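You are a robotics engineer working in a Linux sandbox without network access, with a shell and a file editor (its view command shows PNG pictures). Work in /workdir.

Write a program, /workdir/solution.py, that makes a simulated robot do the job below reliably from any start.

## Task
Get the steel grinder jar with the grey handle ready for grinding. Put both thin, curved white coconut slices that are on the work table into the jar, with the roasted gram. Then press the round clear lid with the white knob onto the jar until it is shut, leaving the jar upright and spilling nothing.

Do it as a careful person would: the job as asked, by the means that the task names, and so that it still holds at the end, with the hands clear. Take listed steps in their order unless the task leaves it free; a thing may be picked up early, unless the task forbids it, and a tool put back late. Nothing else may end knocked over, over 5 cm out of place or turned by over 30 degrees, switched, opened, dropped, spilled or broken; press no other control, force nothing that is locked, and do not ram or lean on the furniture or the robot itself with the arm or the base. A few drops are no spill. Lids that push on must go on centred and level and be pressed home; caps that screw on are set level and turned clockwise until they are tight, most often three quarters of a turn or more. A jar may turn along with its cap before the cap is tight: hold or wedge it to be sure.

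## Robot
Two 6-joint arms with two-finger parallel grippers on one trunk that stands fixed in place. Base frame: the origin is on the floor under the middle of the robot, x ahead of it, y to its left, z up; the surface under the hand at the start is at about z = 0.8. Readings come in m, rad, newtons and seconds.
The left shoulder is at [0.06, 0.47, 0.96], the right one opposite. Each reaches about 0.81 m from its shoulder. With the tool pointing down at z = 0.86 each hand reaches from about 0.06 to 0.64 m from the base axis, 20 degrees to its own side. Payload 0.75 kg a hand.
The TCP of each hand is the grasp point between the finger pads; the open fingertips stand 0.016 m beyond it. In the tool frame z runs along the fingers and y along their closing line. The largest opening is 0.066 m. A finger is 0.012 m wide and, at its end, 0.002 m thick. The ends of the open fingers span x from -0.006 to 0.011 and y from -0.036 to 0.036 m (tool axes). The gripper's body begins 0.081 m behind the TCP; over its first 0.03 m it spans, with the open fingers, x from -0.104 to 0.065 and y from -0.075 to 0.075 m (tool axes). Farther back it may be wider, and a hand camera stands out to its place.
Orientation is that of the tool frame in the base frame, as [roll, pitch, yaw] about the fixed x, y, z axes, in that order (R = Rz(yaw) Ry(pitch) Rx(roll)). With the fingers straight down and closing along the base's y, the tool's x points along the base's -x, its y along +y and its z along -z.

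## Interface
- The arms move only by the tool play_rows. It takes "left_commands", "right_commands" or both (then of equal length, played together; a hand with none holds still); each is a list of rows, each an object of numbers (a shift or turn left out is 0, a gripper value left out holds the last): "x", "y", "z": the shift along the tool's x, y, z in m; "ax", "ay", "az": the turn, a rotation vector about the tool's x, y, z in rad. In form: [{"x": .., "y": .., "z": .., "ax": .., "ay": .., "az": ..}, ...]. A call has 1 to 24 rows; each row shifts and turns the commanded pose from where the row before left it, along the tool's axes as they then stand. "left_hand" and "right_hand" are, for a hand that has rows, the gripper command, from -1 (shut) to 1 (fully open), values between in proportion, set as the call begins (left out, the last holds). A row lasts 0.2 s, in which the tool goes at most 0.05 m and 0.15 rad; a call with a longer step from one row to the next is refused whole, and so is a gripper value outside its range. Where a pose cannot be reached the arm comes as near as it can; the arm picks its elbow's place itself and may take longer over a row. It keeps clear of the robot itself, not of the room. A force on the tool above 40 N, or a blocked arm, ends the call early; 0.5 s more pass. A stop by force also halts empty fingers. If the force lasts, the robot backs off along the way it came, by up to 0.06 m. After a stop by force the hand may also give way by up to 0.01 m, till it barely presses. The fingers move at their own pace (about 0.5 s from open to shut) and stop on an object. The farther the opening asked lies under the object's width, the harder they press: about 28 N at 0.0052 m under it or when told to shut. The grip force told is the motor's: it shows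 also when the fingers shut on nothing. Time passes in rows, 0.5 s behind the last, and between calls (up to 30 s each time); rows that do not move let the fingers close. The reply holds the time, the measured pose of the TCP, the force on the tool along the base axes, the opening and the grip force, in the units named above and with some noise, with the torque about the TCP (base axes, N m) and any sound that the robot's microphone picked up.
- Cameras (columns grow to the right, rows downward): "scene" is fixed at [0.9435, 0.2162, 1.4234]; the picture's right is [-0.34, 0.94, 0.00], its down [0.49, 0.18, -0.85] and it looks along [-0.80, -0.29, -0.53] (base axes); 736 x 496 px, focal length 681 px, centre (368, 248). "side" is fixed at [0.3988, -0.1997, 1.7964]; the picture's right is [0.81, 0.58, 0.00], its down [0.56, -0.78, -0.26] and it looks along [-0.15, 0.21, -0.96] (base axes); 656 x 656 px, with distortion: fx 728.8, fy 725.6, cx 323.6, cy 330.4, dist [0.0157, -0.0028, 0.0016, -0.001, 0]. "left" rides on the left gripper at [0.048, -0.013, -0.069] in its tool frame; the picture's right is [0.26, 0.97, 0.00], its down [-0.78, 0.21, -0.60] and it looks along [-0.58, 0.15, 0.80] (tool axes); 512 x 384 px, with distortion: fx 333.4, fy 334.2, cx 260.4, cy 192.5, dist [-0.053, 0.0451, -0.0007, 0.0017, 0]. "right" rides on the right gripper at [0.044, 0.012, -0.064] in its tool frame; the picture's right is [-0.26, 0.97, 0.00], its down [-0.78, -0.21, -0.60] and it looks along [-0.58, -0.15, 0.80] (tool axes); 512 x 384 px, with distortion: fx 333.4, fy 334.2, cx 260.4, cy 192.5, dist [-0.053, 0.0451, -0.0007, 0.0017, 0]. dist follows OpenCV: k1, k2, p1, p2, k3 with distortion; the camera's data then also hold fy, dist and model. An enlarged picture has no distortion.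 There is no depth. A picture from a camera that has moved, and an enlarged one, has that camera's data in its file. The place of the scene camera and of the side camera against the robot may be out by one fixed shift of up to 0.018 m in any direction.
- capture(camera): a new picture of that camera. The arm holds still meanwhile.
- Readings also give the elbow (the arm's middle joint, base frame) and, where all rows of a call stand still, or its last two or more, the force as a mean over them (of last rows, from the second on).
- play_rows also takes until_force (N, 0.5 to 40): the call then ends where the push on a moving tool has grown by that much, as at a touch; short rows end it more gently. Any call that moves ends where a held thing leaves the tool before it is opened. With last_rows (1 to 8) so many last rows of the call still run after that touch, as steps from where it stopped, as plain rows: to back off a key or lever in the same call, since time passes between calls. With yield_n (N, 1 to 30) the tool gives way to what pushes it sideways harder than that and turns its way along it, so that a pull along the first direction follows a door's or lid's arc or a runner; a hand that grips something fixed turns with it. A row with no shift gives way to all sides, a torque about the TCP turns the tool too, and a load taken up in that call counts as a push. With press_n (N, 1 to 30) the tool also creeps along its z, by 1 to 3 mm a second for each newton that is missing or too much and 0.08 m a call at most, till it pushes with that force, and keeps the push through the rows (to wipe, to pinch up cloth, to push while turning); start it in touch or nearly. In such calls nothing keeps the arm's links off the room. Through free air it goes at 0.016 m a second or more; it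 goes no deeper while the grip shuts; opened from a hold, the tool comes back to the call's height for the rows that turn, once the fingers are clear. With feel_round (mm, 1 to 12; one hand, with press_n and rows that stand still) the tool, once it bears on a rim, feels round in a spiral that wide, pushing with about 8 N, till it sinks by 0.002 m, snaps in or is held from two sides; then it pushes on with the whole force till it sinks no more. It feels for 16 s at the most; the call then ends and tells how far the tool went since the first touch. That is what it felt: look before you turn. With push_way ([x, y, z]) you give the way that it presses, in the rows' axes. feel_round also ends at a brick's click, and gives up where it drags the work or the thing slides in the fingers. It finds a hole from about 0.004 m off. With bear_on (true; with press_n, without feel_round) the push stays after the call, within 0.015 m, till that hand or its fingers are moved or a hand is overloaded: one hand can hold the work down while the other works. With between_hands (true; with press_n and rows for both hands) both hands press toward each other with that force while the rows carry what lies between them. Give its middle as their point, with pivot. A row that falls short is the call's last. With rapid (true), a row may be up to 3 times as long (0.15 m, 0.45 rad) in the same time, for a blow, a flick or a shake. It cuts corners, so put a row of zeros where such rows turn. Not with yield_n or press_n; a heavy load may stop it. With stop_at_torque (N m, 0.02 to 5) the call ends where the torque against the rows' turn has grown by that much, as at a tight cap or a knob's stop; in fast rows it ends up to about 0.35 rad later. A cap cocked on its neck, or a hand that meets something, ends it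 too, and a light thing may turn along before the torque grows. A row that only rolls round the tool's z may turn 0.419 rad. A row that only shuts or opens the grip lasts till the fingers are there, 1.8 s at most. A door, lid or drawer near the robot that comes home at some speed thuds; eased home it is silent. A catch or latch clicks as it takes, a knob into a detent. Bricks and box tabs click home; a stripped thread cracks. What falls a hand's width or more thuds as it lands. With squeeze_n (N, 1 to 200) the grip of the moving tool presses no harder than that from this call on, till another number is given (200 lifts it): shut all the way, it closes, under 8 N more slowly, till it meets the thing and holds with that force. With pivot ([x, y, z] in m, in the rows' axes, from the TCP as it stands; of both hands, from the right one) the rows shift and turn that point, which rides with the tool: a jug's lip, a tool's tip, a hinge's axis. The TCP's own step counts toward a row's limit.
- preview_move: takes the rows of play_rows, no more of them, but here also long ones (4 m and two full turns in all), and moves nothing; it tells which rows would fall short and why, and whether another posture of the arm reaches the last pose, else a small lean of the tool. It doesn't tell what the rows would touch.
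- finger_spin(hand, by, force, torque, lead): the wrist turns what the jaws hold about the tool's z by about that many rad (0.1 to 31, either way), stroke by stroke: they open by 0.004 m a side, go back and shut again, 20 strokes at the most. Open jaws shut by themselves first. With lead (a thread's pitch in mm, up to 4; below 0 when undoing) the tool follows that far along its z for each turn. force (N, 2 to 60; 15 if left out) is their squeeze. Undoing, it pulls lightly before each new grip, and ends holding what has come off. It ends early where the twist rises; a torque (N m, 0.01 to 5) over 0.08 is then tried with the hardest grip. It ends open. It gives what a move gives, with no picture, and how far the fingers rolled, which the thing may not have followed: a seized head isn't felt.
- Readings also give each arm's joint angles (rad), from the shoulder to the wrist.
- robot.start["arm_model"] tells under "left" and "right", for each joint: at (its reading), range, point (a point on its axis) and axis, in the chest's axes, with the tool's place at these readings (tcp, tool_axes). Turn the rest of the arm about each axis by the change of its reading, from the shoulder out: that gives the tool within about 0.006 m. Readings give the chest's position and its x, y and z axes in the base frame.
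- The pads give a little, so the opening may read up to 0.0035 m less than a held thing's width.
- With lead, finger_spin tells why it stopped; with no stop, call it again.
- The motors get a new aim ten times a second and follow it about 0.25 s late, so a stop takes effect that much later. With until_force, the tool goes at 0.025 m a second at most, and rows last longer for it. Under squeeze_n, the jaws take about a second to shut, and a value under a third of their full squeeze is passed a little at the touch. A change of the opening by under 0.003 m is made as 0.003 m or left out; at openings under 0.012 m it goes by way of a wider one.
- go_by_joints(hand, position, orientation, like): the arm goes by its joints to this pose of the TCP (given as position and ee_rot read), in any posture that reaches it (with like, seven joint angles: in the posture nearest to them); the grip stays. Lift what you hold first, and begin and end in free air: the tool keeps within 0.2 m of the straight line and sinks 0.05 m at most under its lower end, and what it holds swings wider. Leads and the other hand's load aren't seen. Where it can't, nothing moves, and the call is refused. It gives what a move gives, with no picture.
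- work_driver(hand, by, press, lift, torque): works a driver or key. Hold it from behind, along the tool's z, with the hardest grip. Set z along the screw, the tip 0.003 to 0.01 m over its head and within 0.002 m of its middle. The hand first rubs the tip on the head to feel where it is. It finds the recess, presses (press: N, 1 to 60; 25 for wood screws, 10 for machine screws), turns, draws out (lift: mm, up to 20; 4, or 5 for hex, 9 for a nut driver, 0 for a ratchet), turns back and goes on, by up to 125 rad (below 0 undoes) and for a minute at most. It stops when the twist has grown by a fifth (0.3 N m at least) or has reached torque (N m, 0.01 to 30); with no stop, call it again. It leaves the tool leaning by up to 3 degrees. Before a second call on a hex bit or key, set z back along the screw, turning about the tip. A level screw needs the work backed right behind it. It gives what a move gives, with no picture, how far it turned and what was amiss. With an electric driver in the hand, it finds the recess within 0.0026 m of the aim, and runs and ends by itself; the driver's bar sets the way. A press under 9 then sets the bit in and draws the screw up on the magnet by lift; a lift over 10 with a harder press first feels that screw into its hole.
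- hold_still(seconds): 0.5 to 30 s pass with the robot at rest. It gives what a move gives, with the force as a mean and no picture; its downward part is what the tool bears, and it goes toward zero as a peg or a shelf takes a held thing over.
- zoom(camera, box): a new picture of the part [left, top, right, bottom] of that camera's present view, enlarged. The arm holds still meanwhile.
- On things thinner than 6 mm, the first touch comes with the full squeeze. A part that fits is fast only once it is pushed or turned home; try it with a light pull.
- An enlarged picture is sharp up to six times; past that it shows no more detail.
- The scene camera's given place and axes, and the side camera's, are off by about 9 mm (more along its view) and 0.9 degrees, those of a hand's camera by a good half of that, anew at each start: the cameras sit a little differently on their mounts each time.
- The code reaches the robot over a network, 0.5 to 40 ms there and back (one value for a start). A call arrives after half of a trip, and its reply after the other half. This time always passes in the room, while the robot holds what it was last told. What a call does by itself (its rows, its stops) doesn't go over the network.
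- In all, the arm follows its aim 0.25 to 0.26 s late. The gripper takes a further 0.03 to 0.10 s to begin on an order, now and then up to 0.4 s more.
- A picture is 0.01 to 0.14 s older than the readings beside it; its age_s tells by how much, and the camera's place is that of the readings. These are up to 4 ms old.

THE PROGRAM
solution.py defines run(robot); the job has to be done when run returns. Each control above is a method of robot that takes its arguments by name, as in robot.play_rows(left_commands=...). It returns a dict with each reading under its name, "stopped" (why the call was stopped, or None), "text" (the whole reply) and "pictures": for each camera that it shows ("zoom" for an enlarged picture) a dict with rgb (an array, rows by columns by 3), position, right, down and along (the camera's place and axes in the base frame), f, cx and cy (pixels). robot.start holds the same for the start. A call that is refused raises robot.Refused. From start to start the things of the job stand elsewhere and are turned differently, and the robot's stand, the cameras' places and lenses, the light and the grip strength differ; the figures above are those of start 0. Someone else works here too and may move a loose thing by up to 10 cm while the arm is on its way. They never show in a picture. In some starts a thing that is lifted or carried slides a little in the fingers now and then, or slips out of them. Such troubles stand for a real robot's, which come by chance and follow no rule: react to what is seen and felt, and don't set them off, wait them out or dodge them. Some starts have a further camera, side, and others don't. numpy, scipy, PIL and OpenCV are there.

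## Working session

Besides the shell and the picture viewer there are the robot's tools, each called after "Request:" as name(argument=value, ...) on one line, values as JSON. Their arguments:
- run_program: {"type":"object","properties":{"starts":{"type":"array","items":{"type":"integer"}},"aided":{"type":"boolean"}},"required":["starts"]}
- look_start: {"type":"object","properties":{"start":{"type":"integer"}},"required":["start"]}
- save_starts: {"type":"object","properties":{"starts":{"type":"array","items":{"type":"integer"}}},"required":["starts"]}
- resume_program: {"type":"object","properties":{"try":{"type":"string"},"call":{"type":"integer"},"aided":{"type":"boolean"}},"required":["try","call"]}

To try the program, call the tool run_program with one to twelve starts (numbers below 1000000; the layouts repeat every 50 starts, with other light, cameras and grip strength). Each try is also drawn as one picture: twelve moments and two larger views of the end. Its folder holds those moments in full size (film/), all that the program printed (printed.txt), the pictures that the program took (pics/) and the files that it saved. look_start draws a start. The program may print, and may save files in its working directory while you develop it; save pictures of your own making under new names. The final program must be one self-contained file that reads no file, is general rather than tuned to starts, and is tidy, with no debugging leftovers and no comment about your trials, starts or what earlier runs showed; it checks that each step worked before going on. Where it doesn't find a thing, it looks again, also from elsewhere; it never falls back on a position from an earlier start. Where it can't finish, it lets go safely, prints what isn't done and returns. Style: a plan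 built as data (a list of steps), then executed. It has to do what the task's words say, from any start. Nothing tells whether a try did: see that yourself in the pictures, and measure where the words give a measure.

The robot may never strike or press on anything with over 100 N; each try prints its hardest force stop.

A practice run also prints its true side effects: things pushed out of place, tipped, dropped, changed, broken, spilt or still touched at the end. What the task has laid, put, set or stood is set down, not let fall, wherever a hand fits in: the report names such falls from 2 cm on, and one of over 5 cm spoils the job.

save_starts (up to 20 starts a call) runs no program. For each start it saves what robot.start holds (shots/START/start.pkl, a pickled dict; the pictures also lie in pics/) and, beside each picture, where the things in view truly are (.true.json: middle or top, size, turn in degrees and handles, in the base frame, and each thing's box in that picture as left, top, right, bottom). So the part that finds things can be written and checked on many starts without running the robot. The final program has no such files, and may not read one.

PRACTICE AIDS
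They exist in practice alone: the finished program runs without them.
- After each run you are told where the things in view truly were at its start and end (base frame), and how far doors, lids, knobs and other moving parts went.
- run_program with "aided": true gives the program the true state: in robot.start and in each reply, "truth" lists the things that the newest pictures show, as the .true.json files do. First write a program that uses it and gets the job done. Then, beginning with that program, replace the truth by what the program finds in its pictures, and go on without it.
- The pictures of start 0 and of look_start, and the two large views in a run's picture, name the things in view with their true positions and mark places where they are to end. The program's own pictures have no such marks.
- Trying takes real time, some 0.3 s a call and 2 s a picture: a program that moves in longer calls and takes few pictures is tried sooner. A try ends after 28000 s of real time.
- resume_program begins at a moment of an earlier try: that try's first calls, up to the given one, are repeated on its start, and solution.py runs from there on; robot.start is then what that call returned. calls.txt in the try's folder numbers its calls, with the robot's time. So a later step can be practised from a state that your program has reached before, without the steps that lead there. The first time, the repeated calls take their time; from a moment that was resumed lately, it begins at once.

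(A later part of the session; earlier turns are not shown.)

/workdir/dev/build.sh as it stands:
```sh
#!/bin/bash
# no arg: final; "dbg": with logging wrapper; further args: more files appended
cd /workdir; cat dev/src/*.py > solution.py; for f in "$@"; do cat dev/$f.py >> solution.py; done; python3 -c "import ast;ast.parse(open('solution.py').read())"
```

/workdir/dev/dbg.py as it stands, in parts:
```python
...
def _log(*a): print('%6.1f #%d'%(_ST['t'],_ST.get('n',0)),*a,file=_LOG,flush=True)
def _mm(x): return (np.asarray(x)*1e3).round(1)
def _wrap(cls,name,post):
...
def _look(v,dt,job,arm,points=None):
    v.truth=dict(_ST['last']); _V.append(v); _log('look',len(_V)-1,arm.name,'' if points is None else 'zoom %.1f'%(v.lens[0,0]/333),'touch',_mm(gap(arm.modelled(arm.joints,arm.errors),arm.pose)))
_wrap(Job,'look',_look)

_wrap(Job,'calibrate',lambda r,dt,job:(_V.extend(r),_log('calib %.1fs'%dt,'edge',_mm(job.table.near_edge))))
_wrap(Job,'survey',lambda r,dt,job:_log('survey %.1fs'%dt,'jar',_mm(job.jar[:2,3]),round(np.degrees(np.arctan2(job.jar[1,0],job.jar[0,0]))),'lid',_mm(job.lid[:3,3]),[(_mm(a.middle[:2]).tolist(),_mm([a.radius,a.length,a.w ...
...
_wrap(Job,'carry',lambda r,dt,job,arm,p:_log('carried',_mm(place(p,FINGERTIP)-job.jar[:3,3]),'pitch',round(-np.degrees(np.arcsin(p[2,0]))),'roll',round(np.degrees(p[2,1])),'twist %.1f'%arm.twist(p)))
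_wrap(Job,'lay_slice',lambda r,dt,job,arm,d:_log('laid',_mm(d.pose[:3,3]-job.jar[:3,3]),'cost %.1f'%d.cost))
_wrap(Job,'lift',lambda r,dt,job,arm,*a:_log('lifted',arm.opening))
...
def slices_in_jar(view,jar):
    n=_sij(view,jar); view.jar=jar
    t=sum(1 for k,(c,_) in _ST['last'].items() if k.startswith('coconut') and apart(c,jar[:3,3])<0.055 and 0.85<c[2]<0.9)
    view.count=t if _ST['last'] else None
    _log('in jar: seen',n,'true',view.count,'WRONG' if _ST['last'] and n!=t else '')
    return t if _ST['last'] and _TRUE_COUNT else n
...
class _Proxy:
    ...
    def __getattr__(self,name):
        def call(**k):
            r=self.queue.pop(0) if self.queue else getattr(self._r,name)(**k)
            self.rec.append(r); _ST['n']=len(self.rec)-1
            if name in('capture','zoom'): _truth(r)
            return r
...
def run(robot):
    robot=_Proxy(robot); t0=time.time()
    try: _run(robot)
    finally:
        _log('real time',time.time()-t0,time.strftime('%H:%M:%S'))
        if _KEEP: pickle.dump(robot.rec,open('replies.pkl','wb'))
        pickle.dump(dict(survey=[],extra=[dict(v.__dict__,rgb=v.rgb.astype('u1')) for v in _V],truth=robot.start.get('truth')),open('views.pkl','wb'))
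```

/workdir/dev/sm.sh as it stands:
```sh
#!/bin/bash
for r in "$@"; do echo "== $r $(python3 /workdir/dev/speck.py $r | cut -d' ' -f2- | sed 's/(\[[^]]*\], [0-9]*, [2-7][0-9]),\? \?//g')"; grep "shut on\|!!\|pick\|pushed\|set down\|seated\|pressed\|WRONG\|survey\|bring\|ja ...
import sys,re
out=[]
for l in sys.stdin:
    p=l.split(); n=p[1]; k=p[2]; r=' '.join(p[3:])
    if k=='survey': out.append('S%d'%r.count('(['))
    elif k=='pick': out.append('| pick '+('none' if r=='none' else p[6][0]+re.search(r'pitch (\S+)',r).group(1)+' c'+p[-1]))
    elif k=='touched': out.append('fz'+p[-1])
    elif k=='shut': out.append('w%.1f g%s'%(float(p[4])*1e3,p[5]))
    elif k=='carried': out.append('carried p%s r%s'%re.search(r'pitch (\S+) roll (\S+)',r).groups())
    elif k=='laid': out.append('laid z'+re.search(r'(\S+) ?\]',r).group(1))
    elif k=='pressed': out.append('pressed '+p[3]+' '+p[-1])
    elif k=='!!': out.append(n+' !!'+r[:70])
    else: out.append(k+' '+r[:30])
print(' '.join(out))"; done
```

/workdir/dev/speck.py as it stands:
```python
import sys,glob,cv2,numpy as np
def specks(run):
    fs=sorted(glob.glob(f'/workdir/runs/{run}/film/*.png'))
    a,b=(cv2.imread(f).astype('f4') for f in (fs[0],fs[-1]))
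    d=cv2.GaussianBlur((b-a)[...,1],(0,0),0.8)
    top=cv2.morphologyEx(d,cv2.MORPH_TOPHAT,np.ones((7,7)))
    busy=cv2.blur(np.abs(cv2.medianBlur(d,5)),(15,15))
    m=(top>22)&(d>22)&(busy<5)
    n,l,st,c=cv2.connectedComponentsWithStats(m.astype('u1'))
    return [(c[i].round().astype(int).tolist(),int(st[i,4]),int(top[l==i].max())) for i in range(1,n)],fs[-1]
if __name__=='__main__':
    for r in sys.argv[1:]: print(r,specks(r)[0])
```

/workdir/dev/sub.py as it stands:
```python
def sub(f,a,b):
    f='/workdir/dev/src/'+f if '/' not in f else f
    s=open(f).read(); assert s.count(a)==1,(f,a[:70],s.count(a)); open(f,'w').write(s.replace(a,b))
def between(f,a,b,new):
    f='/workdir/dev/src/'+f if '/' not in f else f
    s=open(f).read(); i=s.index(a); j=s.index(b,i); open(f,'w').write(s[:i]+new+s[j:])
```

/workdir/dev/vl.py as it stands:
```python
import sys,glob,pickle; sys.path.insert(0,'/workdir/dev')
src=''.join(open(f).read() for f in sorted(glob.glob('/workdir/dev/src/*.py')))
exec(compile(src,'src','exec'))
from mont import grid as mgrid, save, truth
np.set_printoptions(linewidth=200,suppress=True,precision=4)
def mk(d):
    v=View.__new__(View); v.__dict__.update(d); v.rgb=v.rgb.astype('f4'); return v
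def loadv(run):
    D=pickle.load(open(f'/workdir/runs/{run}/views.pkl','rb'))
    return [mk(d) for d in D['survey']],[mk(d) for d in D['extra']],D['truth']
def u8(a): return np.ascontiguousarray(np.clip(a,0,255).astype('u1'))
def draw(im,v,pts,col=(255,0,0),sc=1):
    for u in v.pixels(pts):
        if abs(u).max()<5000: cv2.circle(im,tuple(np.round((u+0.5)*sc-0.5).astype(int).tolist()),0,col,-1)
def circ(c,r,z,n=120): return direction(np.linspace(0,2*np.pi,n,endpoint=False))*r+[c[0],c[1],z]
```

```bash
cd /workdir; sed -n 331,540p dev/src/7*
```

```text
        self.land(arm, push.pose)
        skim = UP * ((arm.pose - push.pose)[2, 3] + 0.001)
        arm.move(shifted(push.pose, skim), 0.008, within=0.0008)
        for pose in push.way:
            arm.move(shifted(pose, skim), 0.008)
        arm.rise()

    def lay_slice(self, arm, drop, outward):
        """Takes a slice from beside the jar over its rim, and lets it go over the gram."""
        arm.move(over_the_rim(self.jar, drop.pose, arm.load, GATE * outward), 0.015, within=0.0015)
        arm.move(over_the_rim(self.jar, drop.pose, arm.load, 0.052 * outward), 0.012)
        self.check_load(arm)
        self.released += 1
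        for pose in way_in(self.jar, drop.pose, arm.load, outward):
            arm.move(pose, 0.012)
        if arm.lower(drop.pose, 0.005) > 0.015:
            raise Trouble("the hand does not get down to the gram")
        self.let_go(arm, drop.opening - arm.opening)

    def load_slice(self):
        """Brings one slice from the table onto the gram, or else to where it is easier to get at."""
        if not self.slices:
            raise Trouble("no slice is in sight on the table")
        arc = self.slices.pop(0)
        arm, grasp = self.choose_pick(list(self.off_slices(slice_grasps(arc))), self.drops, self.lid)
        if arm is None:
            return self.push_slice(arc)
        self.come_to_slice(arm, grasp, arc)
        self.pinch(arm, grasp)
        self.lift(arm, grasp)
        for _ in range(3):
            jar, outward = self.jar, self.gateway(arm, arm.pose[:3, 3])
            drop = cheapest(arm, slice_drops(jar, arm.load, outward), jar, self.lid)
            if drop is None:
                return self.set_down(arm)
            self.post_watcher(arm, arm.pose[:3, 3], drop.way[0][:3, 3])
            self.carry(arm, drop.way[0])
            if self.check_jar(arm):
                self.lay_slice(arm, replace(drop, pose=shifted(drop.pose, (self.jar - jar)[:3, 3])), outward)
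                self.loaded = min(self.count_slices(), self.released)
                return
        raise Trouble("the jar does not stay put")

    # The lid.

    def seats(self, arm, grasp):
        """The hand's poses with the lid, held by this grasp, on the jar."""
        return knob_grasps(frame(position=self.jar[:3, 3] + UP * SEAT), [grasp.pitch])

    def take_lid(self):
        """Lifts the lid by its knob; gives the arm and the grasp."""
        arm, grasp = self.choose_pick(list(knob_grasps(self.lid, PITCHES)), self.seats, None)
        if arm is None:
            raise Trouble("no hand can get at the lid")
        lid = fit_band([self.approach(arm, grasp)], LID_RING, self.lid, 3)
        if lid is None:
            raise Trouble("the lid is no longer where it was")
        pose = shifted(grasp.pose, lid[:3, 3] - self.lid[:3, 3])
        if arm.lower(pose) > 0.003:
            raise Trouble("a finger has landed on something")
        arm.move(pose, 0.012, within=0.0015)
        arm.grip(0.0)
        if not 0.022 < arm.opening < 0.035:
            raise Trouble("the fingers have missed the lid's knob")
        self.lid_in_hand, self.lid = np.linalg.inv(arm.pose) @ lid, None
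        self.lift(arm, grasp)
        arm.rise()
        return arm, grasp

    def bring_lid(self, arm, grasp):
        """Carries the lid to a little over the jar, wherever that now is; tells whether the arm reaches there."""
        for _ in range(3):
            seat = cheapest(arm, self.seats(arm, grasp), self.jar)
            if seat is None:
                return False
            self.post_watcher(arm)
            arm.travel(seat.pose)
            arm.move(arm.raised(seat.pose, 0.04), 0.02)
            self.check_load(arm)
            if self.check_jar(arm):
                return True
        raise Trouble("the jar does not stay put")

    def held_lid(self, arm):
        """The lid's pose: its tilt as the other hand sees it, its place as this one does."""
        self.check_load(arm)
        own, other = self.look(arm), self.watch(arm)
        lid = fit_band([own, other], LID_RING, own.hand @ self.lid_in_hand, 5, (0.012, 0.005, 0.002))
        if lid is None:
            raise Trouble("the lid does not show in the fingers")
        for view, free in ((other, 5), (own, 3)):
            refined = fit_band([view], LID_RING, lid, free, (0.003, 0.002))
            lid = lid if refined is None else refined
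        self.lid_in_hand = np.linalg.inv(own.hand) @ lid
        return lid

    def seated_hand(self, arm, shift):
        """The hand's pose, turned as little as may be, that holds the lid level and so far off its seat."""
        lid = self.held_lid(arm)
        change = np.r_[self.jar[:3, 3] + UP * SEAT + shift - lid[:3, 3], np.cross(lid[:3, 2], UP)]
        return nudge(change, lid[:3, 3]) @ arm.pose

    def seat_lid(self, arm):
        """Lowers the lid until its skirt is inside the jar's rim; tells whether it got there.

        A lid that catches on the rim leans toward the side that it has to go to. One that stays
        level has met the latch.
        """
        aside = self.jar[:3, :3] @ self.lid_aim
        for height in (0.02, 0.011):
            arm.move(self.seated_hand(arm, aside + UP * height), 0.012, within=0.0015)
        arm.lower(self.seated_hand(arm, aside), 0.002)
        lid = np.linalg.inv(self.jar) @ self.held_lid(arm)
        if lid[2, 3] + LID_RING.radius * tilt_of(lid) < JAR_TOP - 0.0007:
            return True
        way = lid[:3, 2] * [1, 1, 0] if tilt_of(lid) > 0.025 else OFF_THE_LATCH
        self.lid_aim = self.lid_aim + 0.001 * way / np.linalg.norm(way)
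        arm.ease()
        return False

    def press(self, arm):
        """Presses straight down, harder and harder, until the lid snaps home or the arm nears its limit."""
        start = arm.pose
        for _ in range(14):
            if self.snapped or arm.force[2] > 28 or np.linalg.norm(arm.force) > 35:
                break
            arm.move(shifted(start, UP * (arm.pose[2, 3] - start[2, 3] - 0.004)), 0.012)
        arm.ease()

    def close_jar(self):
        """Takes the lid by its knob, sets it on the jar and presses it home."""
        arm, grasp = self.take_lid()
        self.lid_aim = OFF_THE_LATCH
        for each in self.arms:
            each.snapped = False
        for _ in range(5):
            if not self.bring_lid(arm, grasp):
                return self.set_down(arm)
            try:
                if self.seat_lid(arm):
                    self.press(arm)
            except Trouble as trouble:
                self.check_load(arm)
                print(f"while setting the lid on: {trouble}")
            if self.snapped:
                break
        else:
            raise Trouble("the lid does not go home")
        self.lid = frame(position=self.jar[:3, 3] + UP * SEAT)
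        self.let_go(arm)
        arm = self.look_down(self.lid[:3, 3] - UP * 0.04)
        self.lid = fit_band([self.look(arm), self.watch(arm)], LID_RING, self.lid, 5, (0.01, 0.005, 0.002))

    def clear_hands(self):
        for arm in self.arms:
            arm.park()
        self.parked = True


@dataclass(frozen=True)
class Step:
    name: str
    act: object
    done: object
    tries: int


PLAN = [
    Step("find the jar, its lid and the slices", Job.survey, lambda job: job.lid is not None and job.slices, 4),
    Step("put the first slice into the jar", Job.load_slice, lambda job: job.loaded >= 1, 14),
    Step("put the second slice into the jar", Job.load_slice, lambda job: job.loaded >= 2, 14),
    Step("press the lid shut", Job.close_jar, lambda job: job.shut, 6),
    Step("take the hands clear", Job.clear_hands, lambda job: job.parked, 2),
]


def carry_out(job, step):
    """Tries a step until its check holds; before each further try, looks at everything anew."""
    for attempt in range(step.tries):
        try:
            if attempt:
                job.free_hands()
                job.survey()
            if not step.done(job):
                step.act(job)
            if step.done(job):
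                return True
        except (Trouble, job.robot.Refused) as trouble:
            print(f"{step.name}: {trouble}")
    return False


def run(robot):
    job = Job(robot)
    for index, step in enumerate(PLAN):
        if not carry_out(job, step):
            for tidy_up in (job.free_hands, job.clear_hands):
                try:
                    tidy_up()
                except (Trouble, robot.Refused) as trouble:
                    print(f"while stopping: {trouble}")
            print("Not done: " + "; ".join(later.name for later in PLAN[index:]) + ".")
            return
    print("Done: both slices are in the jar and its lid is shut.")
```

```bash
cd /workdir; python3 - <<'E'
import sys; sys.path.insert(0,'dev')
from sub import *
f='dev/dbg.py'
sub(f,"v.truth=dict(_ST['last']); _V.append(v);","v.truth=dict(_ST['last']); _V.append(_slim(v));")
sub(f,"def _mm(x)","def _slim(v): return dict(v.__dict__,rgb=v.rgb.astype('u1'))\ndef _mm(x)")
sub(f,"_V.extend(r)","_V.extend(map(_slim,r))")
sub(f,"lambda r,dt,job,arm,d:_log('laid'","lambda r,dt,job,arm,d,*a:_log('laid'")
sub(f,"    _log('in jar: seen'","    _V[-1].update(jar=jar,count=view.count)\n    _log('in jar: seen'")
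sub(f,"extra=[dict(v.__dict__,rgb=v.rgb.astype('u1')) for v in _V]","extra=_V")
sub(f,"_log('real time',time.time()-t0,time.strftime('%H:%M:%S'))","import resource; _log('real time',time.time()-t0,time.strftime('%H:%M:%S'),'MB',resource.getrusage(resource.RUSAGE_SELF).ru_maxrss>>10)")
sub(f,"self.rec.append(r); _ST['n']=len(self.rec)-1","self.rec.append(r if _KEEP else None); _ST['n']=len(self.rec)-1")
E
dev/build.sh dbg; free -m; df -h /workdir | tail -1; du -sh runs
```

```text
               total        used        free      shared  buff/cache   available
Mem:            3984         369        3413          13         437        3615
Swap:              0           0           0
/dev/vda        252G   14G   68G  18% /
12G	runs
```

Request:
run_program(starts=[1,5,9,19,25,27], aided=true)

```text
start 1: the program ran to its end; ended at 507 s after 273 calls; force stops 0; side effects: none; picture: runs/047_start1/film.png
truly, at the start (base frame, m): coconut slice middle [0.4, -0.024, 0.803], turned 178.0 degrees; grinder jar middle [0.386, 0.095, 0.856], turned -170.0 degrees; coconut slice middle [0.29, -0.095, 0.803], turned -27.0 degrees; lid latch middle [0.458, 0.106, 0.904], slid to 0.0 (shut 0.0, open 0.009); jar spindle middle [0.363, 0.091, 0.831], turned to -0.0 degrees (shut 0.0, open 360.0); grinder jar lid middle [0.39, 0.25, 0.823], turned -90.0 degrees; tablespoon middle [0.621, -0.095, 0.809], turned -101.0 degrees
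truly, at the end (base frame, m): coconut slice middle [0.363, 0.105, 0.861], turned -167.0 degrees; grinder jar middle [0.384, 0.096, 0.856], turned -171.0 degrees; coconut slice middle [0.375, 0.105, 0.859], turned -45.0 degrees; dough ball middle [0.549, -0.436, 0.816]; steel bowl middle [0.565, 0.6, 0.828], turned -90.0 degrees; dough ball middle [0.555, -0.36, 0.816]; small steel plate middle [0.575, -0.4, 0.809], turned -90.0 degrees
truly, parts that move: lid latch slides from 0 (shut) to 9 (open) mm: 0 at the start, 0 to 0 on the way, 0 at the end; jar spindle turns from 0 (shut) to 360 (open) degrees: -0 at the start, -0 to -0 on the way, -0 at the end; kitchen scale tare button slides from 0 (shut) to 2 (open) mm: -0 at the start, -0 to -0 on the way, -0 at the end
Done: both slices are in the jar and its lid is shut.

start 5: the program ran to its end; ended at 361 s after 204 calls; force stops 0; side effects: coconut slice was let fall 2 cm into its place; coconut slice was let fall 2 cm into its place; picture: runs/047_start5/film.png
truly, at the start (base frame, m): coconut slice middle [0.478, -0.08, 0.803], turned 108.0 degrees; grinder jar middle [0.383, 0.1, 0.856], turned 180.0 degrees; coconut slice middle [0.42, -0.163, 0.803], turned -75.0 degrees; lid latch middle [0.456, 0.1, 0.904], slid to 0.0 (shut 0.0, open 0.009); jar spindle middle [0.36, 0.1, 0.831], turned to -0.0 degrees (shut 0.0, open 360.0); grinder jar lid middle [0.44, 0.25, 0.823], turned -90.0 degrees
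truly, at the end (base frame, m): coconut slice middle [0.383, 0.103, 0.86], turned -103.0 degrees; grinder jar middle [0.382, 0.102, 0.856], turned 179.0 degrees; coconut slice middle [0.378, 0.116, 0.858], turned 149.0 degrees; dough ball middle [0.599, -0.436, 0.816]; grinder jar lid middle [0.359, 0.102, 0.922], turned -106.0 degrees
truly, parts that move: lid latch slides from 0 (shut) to 9 (open) mm: 0 at the start, 0 to 0 on the way, 0 at the end; jar spindle turns from 0 (shut) to 360 (open) degrees: -0 at the start, -0.3 to -0 on the way, -0.3 at the end
Done: both slices are in the jar and its lid is shut.

start 9: the program ran to its end; ended at 339 s after 196 calls; force stops 0; side effects: coconut slice was let fall 2 cm into its place; picture: runs/047_start9/film.png
truly, at the start (base frame, m): coconut slice middle [0.488, -0.102, 0.803], turned 47.0 degrees; grinder jar middle [0.401, 0.091, 0.856], turned 177.0 degrees; coconut slice middle [0.378, -0.19, 0.803], turned 178.0 degrees; lid latch middle [0.474, 0.086, 0.904], slid to 0.0 (shut 0.0, open 0.009); jar spindle middle [0.378, 0.092, 0.831], turned to -0.0 degrees (shut 0.0, open 360.0); grinder jar lid middle [0.44, 0.25, 0.823], turned -90.0 degrees
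truly, at the end (base frame, m): coconut slice middle [0.374, 0.12, 0.859], turned 22.0 degrees; grinder jar middle [0.4, 0.094, 0.856], turned 176.0 degrees; coconut slice middle [0.372, 0.085, 0.858], turned 171.0 degrees; dough ball middle [0.599, -0.437, 0.816]
truly, parts that move: lid latch slides from 0 (shut) to 9 (open) mm: 0 at the start, 0 to 0 on the way, 0 at the end; jar spindle turns from 0 (shut) to 360 (open) degrees: -0 at the start, -0 to -0 on the way, 0 at the end
Done: both slices are in the jar and its lid is shut.

start 19: the program ran to its end; ended at 349 s after 198 calls; force stops 0; side effects: coconut slice was let fall 3 cm into its place; picture: runs/047_start19/film.png
truly, at the start (base frame, m): coconut slice middle [0.401, -0.132, 0.803], turned 94.0 degrees; grinder jar middle [0.34, 0.102, 0.856], turned 3.0 degrees; coconut slice middle [0.296, -0.12, 0.803], turned -69.0 degrees; lid latch middle [0.267, 0.099, 0.904], slid to 0.0 (shut 0.0, open 0.009); jar spindle middle [0.363, 0.103, 0.831], turned to -0.0 degrees (shut 0.0, open 360.0); grinder jar lid middle [0.39, 0.25, 0.823], turned -90.0 degrees
truly, at the end (base frame, m): coconut slice middle [0.376, 0.109, 0.86], turned 67.0 degrees; grinder jar middle [0.341, 0.103, 0.856], turned 3.0 degrees; coconut slice middle [0.38, 0.113, 0.857], turned 108.0 degrees; dough ball middle [0.549, -0.436, 0.816]; dough ball middle [0.555, -0.36, 0.816]; small steel plate middle [0.575, -0.4, 0.809], turned -90.0 degrees; lid latch middle [0.268, 0.099, 0.904], slid to 0.0 (shut 0.0, open 0.009); grinder jar lid middle [0.364, 0.104, 0.922], turned -105.0 degrees
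truly, parts that move: lid latch slides from 0 (shut) to 9 (open) mm: 0 at the start, 0 to 0 on the way, 0 at the end; jar spindle turns from 0 (shut) to 360 (open) degrees: -0 at the start, -0 to -0 on the way, 0 at the end
Done: both slices are in the jar and its lid is shut.

start 25: the program ran to its end; ended at 1504 s after 540 calls; force stops 0; side effects: none; picture: runs/047_start25/film.png
truly, at the start (base frame, m): coconut slice middle [0.523, -0.091, 0.803], turned -23.0 degrees; grinder jar middle [0.362, 0.084, 0.856], turned 16.0 degrees; coconut slice middle [0.228, 0.011, 0.803], turned 110.0 degrees; lid latch middle [0.292, 0.064, 0.904], slid to 0.0 (shut 0.0, open 0.009); grinder jar lid middle [0.39, 0.25, 0.823], turned -90.0 degrees; jar spindle middle [0.384, 0.091, 0.831], turned to -0.0 degrees (shut 0.0, open 360.0); tablespoon middle [0.621, -0.095, 0.809], turned -101.0 degrees
truly, at the end (base frame, m): coconut slice middle [0.523, -0.091, 0.803], turned -23.0 degrees; grinder jar middle [0.362, 0.084, 0.856], turned 16.0 degrees; coconut slice middle [0.228, 0.011, 0.803], turned 110.0 degrees; dough ball middle [0.549, -0.436, 0.816]; grinder jar lid middle [0.39, 0.25, 0.823], turned -90.0 degrees; dough ball middle [0.555, -0.36, 0.816]; small steel plate middle [0.575, -0.4, 0.809], turned -90.0 degrees; steel bowl middle [0.565, 0.6, 0.828], turned -90.0 degrees; dough ball middle [0.614, -0.401, 0.817]
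truly, parts that move: lid latch slides from 0 (shut) to 9 (open) mm: 0 at the start, 0 to 0 on the way, 0 at the end; jar spindle turns from 0 (shut) to 360 (open) degrees: -0 at the start, -0 to -0 on the way, -0 at the end; kitchen scale tare button slides from 0 (shut) to 2 (open) mm: -0 at the start, -0 to -0 on the way, -0 at the end
put the first slice into the jar: no hand can get at the slice
put the first slice into the jar: no hand can get at the slice
put the first slice into the jar: no hand can get at the slice
put the first slice into the jar: no hand can get at the slice
put the first slice into the jar: no hand can get at the slice
put the first slice into the jar: no hand can get at the slice
put the first slice into the jar: no hand can get at the slice
put the first slice into the jar: no hand can get at the slice
put the first slice into the jar: no hand can get at the slice
put the first slice into the jar: no hand can get at the slice
put the first slice into the jar: no hand can get at the slice
put the first slice into the jar: no hand can get at the slice
put the first slice into the jar: no hand can get at the slice
put the first slice into the jar: no hand can get at the slice
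Not done: put the first slice into the jar; put the second slice into the jar; press the lid shut; take the hands clear.

start 27: the program ran to its end; ended at 383 s after 246 calls; force stops 0; side effects: none; picture: runs/047_start27/film.png
truly, at the start (base frame, m): coconut slice middle [0.411, -0.23, 0.803], turned 103.0 degrees; grinder jar middle [0.456, -0.031, 0.856], turned 92.0 degrees; coconut slice middle [0.286, -0.255, 0.803], turned 178.0 degrees; lid latch middle [0.458, -0.104, 0.904], slid to 0.0 (shut 0.0, open 0.009); grinder jar lid middle [0.39, 0.15, 0.823], turned -90.0 degrees; jar spindle middle [0.455, -0.008, 0.831], turned to -0.0 degrees (shut 0.0, open 360.0)
truly, at the end (base frame, m): coconut slice middle [0.471, 0.001, 0.858], turned 138.0 degrees; grinder jar middle [0.454, -0.027, 0.856], turned 93.0 degrees; coconut slice middle [0.448, -0.031, 0.859], turned 153.0 degrees; kitchen scale tare button middle [0.517, 0.655, 0.819], slid to -0.0 (shut 0.0, open 0.002); steel bowl middle [0.565, 0.5, 0.828], turned -90.0 degrees; dough ball middle [0.549, -0.536, 0.816]; dough ball middle [0.555, -0.46, 0.816]; small steel plate middle [0.575, -0.5, 0.809], turned -90.0 degrees; dough ball middle [0.614, -0.501, 0.817]
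truly, parts that move: lid latch slides from 0 (shut) to 9 (open) mm: 0 at the start, 0 to 0 on the way, 0 at the end; jar spindle turns from 0 (shut) to 360 (open) degrees: -0 at the start, -0 to -0 on the way, -0 at the end; kitchen scale tare button slides from 0 (shut) to 2 (open) mm: -0 at the start, -0 to -0 on the way, -0 at the end; pulse button slides from 0 (shut) to 4 (open) mm: -0 at the start, -0 to -0 on the way, -0 at the end; speed dial turns from 0 (shut) to 135 (open) degrees: 0 at the start, 0 to 0 on the way, 0 at the end; drive coupler turns from 0 (shut) to 360 (open) degrees: -0 at the start, -0 to -0 on the way, -0 at the end
Done: both slices are in the jar and its lid is shut.
```

```bash
cd /workdir; dev/sm.sh 047_start1 047_start5 047_start9 047_start19 047_start27; grep -h "real time" runs/047*/log.txt; grep "survey\|pick\|calib" runs/047_start25/log.txt | head -5; cat dev/off.py
```

```text
== 047_start1 []
S2 | pick none fz3.38 pushed  S2 | pick r0 c0.6 fz5.58 w42.4 g5.7 carried p30 r0 laid z94.4 | pick r0 c0.3 fz5.01 w6.4 g9.0 carried p19 r20 laid z93.4 | pick l0 c0.0 bring 0.3s True seated True pressed True 1.6]
== 047_start5 []
S2 | pick r0 c0.4 fz3.12 w42.3 g5.9 carried p30 r0 laid z95.6 | pick r0 c1.8 fz3.23 w7.4 g6.7 carried p29 r-10 laid z94.8 | pick l0 c0.0 bring 0.3s True seated True pressed True -2.4]
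== 047_start9 []
S2 | pick r0 c0.1 fz6.22 w42.6 g5.6 carried p30 r0 laid z95.4 | pick r0 c0.8 fz4.71 w6.8 g7.4 carried p29 r10 laid z94.8 | pick l0 c0.0 bring 0.3s True seated True pressed True -9.1]
== 047_start19 []
S2 | pick r0 c0.4 fz5.52 w42.0 g6.2 carried p30 r0 laid z95.5 | pick r0 c0.1 fz3.23 w7.0 g10.0 carried p29 r-10 laid z97.1 | pick l0 c0.0 bring 0.3s True seated True pressed True 0.7]
== 047_start27 []
S2 | pick r0 c0.0 fz4.25 w42.3 g6.0 carried p20 r0 laid z90.7 | pick r0 c0.3 fz6.2 w7.3 g12.0 carried p0 r-20 laid z86.4 | pick l-30 c1.7 bring 0.3s True seated False bring 0.4s True seated False bring 0.4s True seated True pressed True -3.2]
 506.9 #273 real time 498.87979674339294 01:07:55 MB 343
 349.4 #198 real time 394.2662670612335 01:05:47 MB 318
1504.3 #540 real time 885.5572230815887 01:14:21 MB 556
 383.4 #246 real time 514.5071256160736 01:07:47 MB 343
 361.3 #204 real time 380.0236167907715 01:05:32 MB 337
 338.6 #196 real time 364.54274892807007 01:05:17 MB 316
 102.3 #38 calib 5.0s edge 212.1
 102.3 #38 survey 6.7s jar [380.3  85.2] -164 lid [388.9 242.  800. ] [([217.3, 12.1], [17.9, 45.4, 6.9], 0.35), ([510.5, -100.9], [36.7, 52.6, 7.1], 0.31)]
 102.3 #38 pick none
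 214.3 #78 survey 6.0s jar [380.1  85.4] -164 lid [388.9 242.  800. ] [([217.5, 11.8], [18.3, 46.5, 7.0], 0.38), ([513.0, -101.3], [39.8, 53.8, 7.5], 0.32)]
 214.3 #78 pick none
exec(open('dev/vl.py').read())
from mont import load
import time,types
from multiprocessing import Pool
class R: pass
def mkjob(i):
    r=R(); r.start=load(i); job=Job(r); T=truth(i)
    g=lambda n:[t for t in T if t['name']==n]
    if not (g('jar spindle') and g('grinder jar') and g('grinder jar lid')): return None,None
    c=np.array(g('jar spindle')[0]['centre']); h=np.array(g('grinder jar')[0]['handles'][0])
    job.jar=frame(turn(UP*np.arctan2(*(h-c)[1::-1])),[*c[:2],TABLE]); job.lid=frame(position=[*g('grinder jar lid')[0]['centre'][:2],TABLE])
    job.table=types.SimpleNamespace(near_edge=0.215 if job.lid[0,3]<0.415 else 0.265)
    return job,g
def mkarc(c,f,tight):
    R0,L,sag=(0.0185,0.047,0.007) if tight else (0.039,0.056,0.005)
    m=np.array(c[:2])+sag*direction(f)[:2]
    return Slice(m-R0*direction(f)[:2],R0,f,L,0.008,0.7)
class Stop(Exception): pass
def chain(job,arc,depth=0):
    """text of the multi-stage plan"""
    if depth>3: return 'LOOP'
    arm,gr=job.choose_pick(list(slice_grasps(arc)),job.drops,job.lid)
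    if arm is None:
        def stop(arm,push,arc): raise Stop(arm,push)
        job.come_to_slice=stop
        try: job.push_slice(arc)
        except Stop as e:
            arm,p=e.args; sh=(p.way[-1]-p.pose)[:2,3]; sh=sh*(1-0.02/np.linalg.norm(sh))
            return 'PUSH %s p%d %s > '%(arm.name[0],round(np.degrees(p.pitch)),(sh*1e3).round())+chain(job,replace(arc,centre=arc.centre+sh),depth+1)
        except Trouble: return 'NONE %s'%arc.middle.round(3)
    ld=gr.load; out=job.gateway(arm,gr.pose[:3,3])
    d=cheapest(arm,job.drops(arm,gr),job.jar,job.lid)
    if d is None:
        def stop(arm,pose): raise Stop(pose)
        job.carry=stop; arm.load=ld; arm.joints=arm.joints_for(gr.pose); job.other(arm).park=lambda:None
        try: job.set_down(arm)
        except Stop as e:
            arm.load=None; M=shifted(e.args[0],-UP*0.025)@np.linalg.inv(gr.pose)
            new=replace(arc,centre=place(M,np.r_[arc.centre,TABLE])[:2],facing=arc.facing+np.arctan2(M[1,0],M[0,0]))
            return '%s HANDOVER %s > '%(arm.name[0],new.middle[:2].round(2))+chain(job,new,depth+1)
        except Trouble: return 'NOSPOT'
    w=way_in(job.jar,d.pose,ld,out); top=place(d.way[0],FINGERTIP)-job.jar[:3,3]
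    way = np.linspace(gr.pose[:3, 3], d.way[0][:3, 3], 20) * [1, 1, 0] + UP * (TABLE + 0.05)
    return '%s%s p%d>p%d r%d h%.0f in%.0f az%d d%.0f %s c%.0f'%('T' if arc.radius<0.027 else 'G',arm.name[0],np.degrees(gr.pitch),round(np.degrees(d.pitch)),round(np.degrees(np.arcsin(d.pose[2,1]))),1e3*(place(d.pose,ld.points)[:,2].mean()+0.003-0.8585),
       1e3*apart(place(w[0],FINGERTIP),job.jar[:3,3]),np.degrees(np.arctan2(top[1],top[0])),1e3*apart(arc.middle,top+job.jar[:3,3]),'low' if clearance(way,job.jar,job.lid)>0.025+np.linalg.norm(ld.points[:,:2],axis=1).max() else 'HIGH',d.cost)
def work(i):
    job,g=mkjob(i)
    if job is None: return '%d missing'%i
    out=[]; t0=time.time()
    for t in g('coconut slice'):
        out.append(chain(job,mkarc(t['centre'],np.radians(t['yaw'])+np.pi/2,t['size'][0]<0.047)))
    return '%d jar %s h%d e%.3f | '%(i,job.jar[:2,3].round(2),np.degrees(np.arctan2(job.jar[1,0],job.jar[0,0])),job.table.near_edge)+' | '.join(out)+' %.0fs'%(time.time()-t0)
if __name__=='__main__':
    cv2.setNumThreads(1)
    with Pool(2) as p:
        for l in p.imap(work,[int(a) for a in sys.argv[1:]] or range(30)): print(l,flush=True)
```

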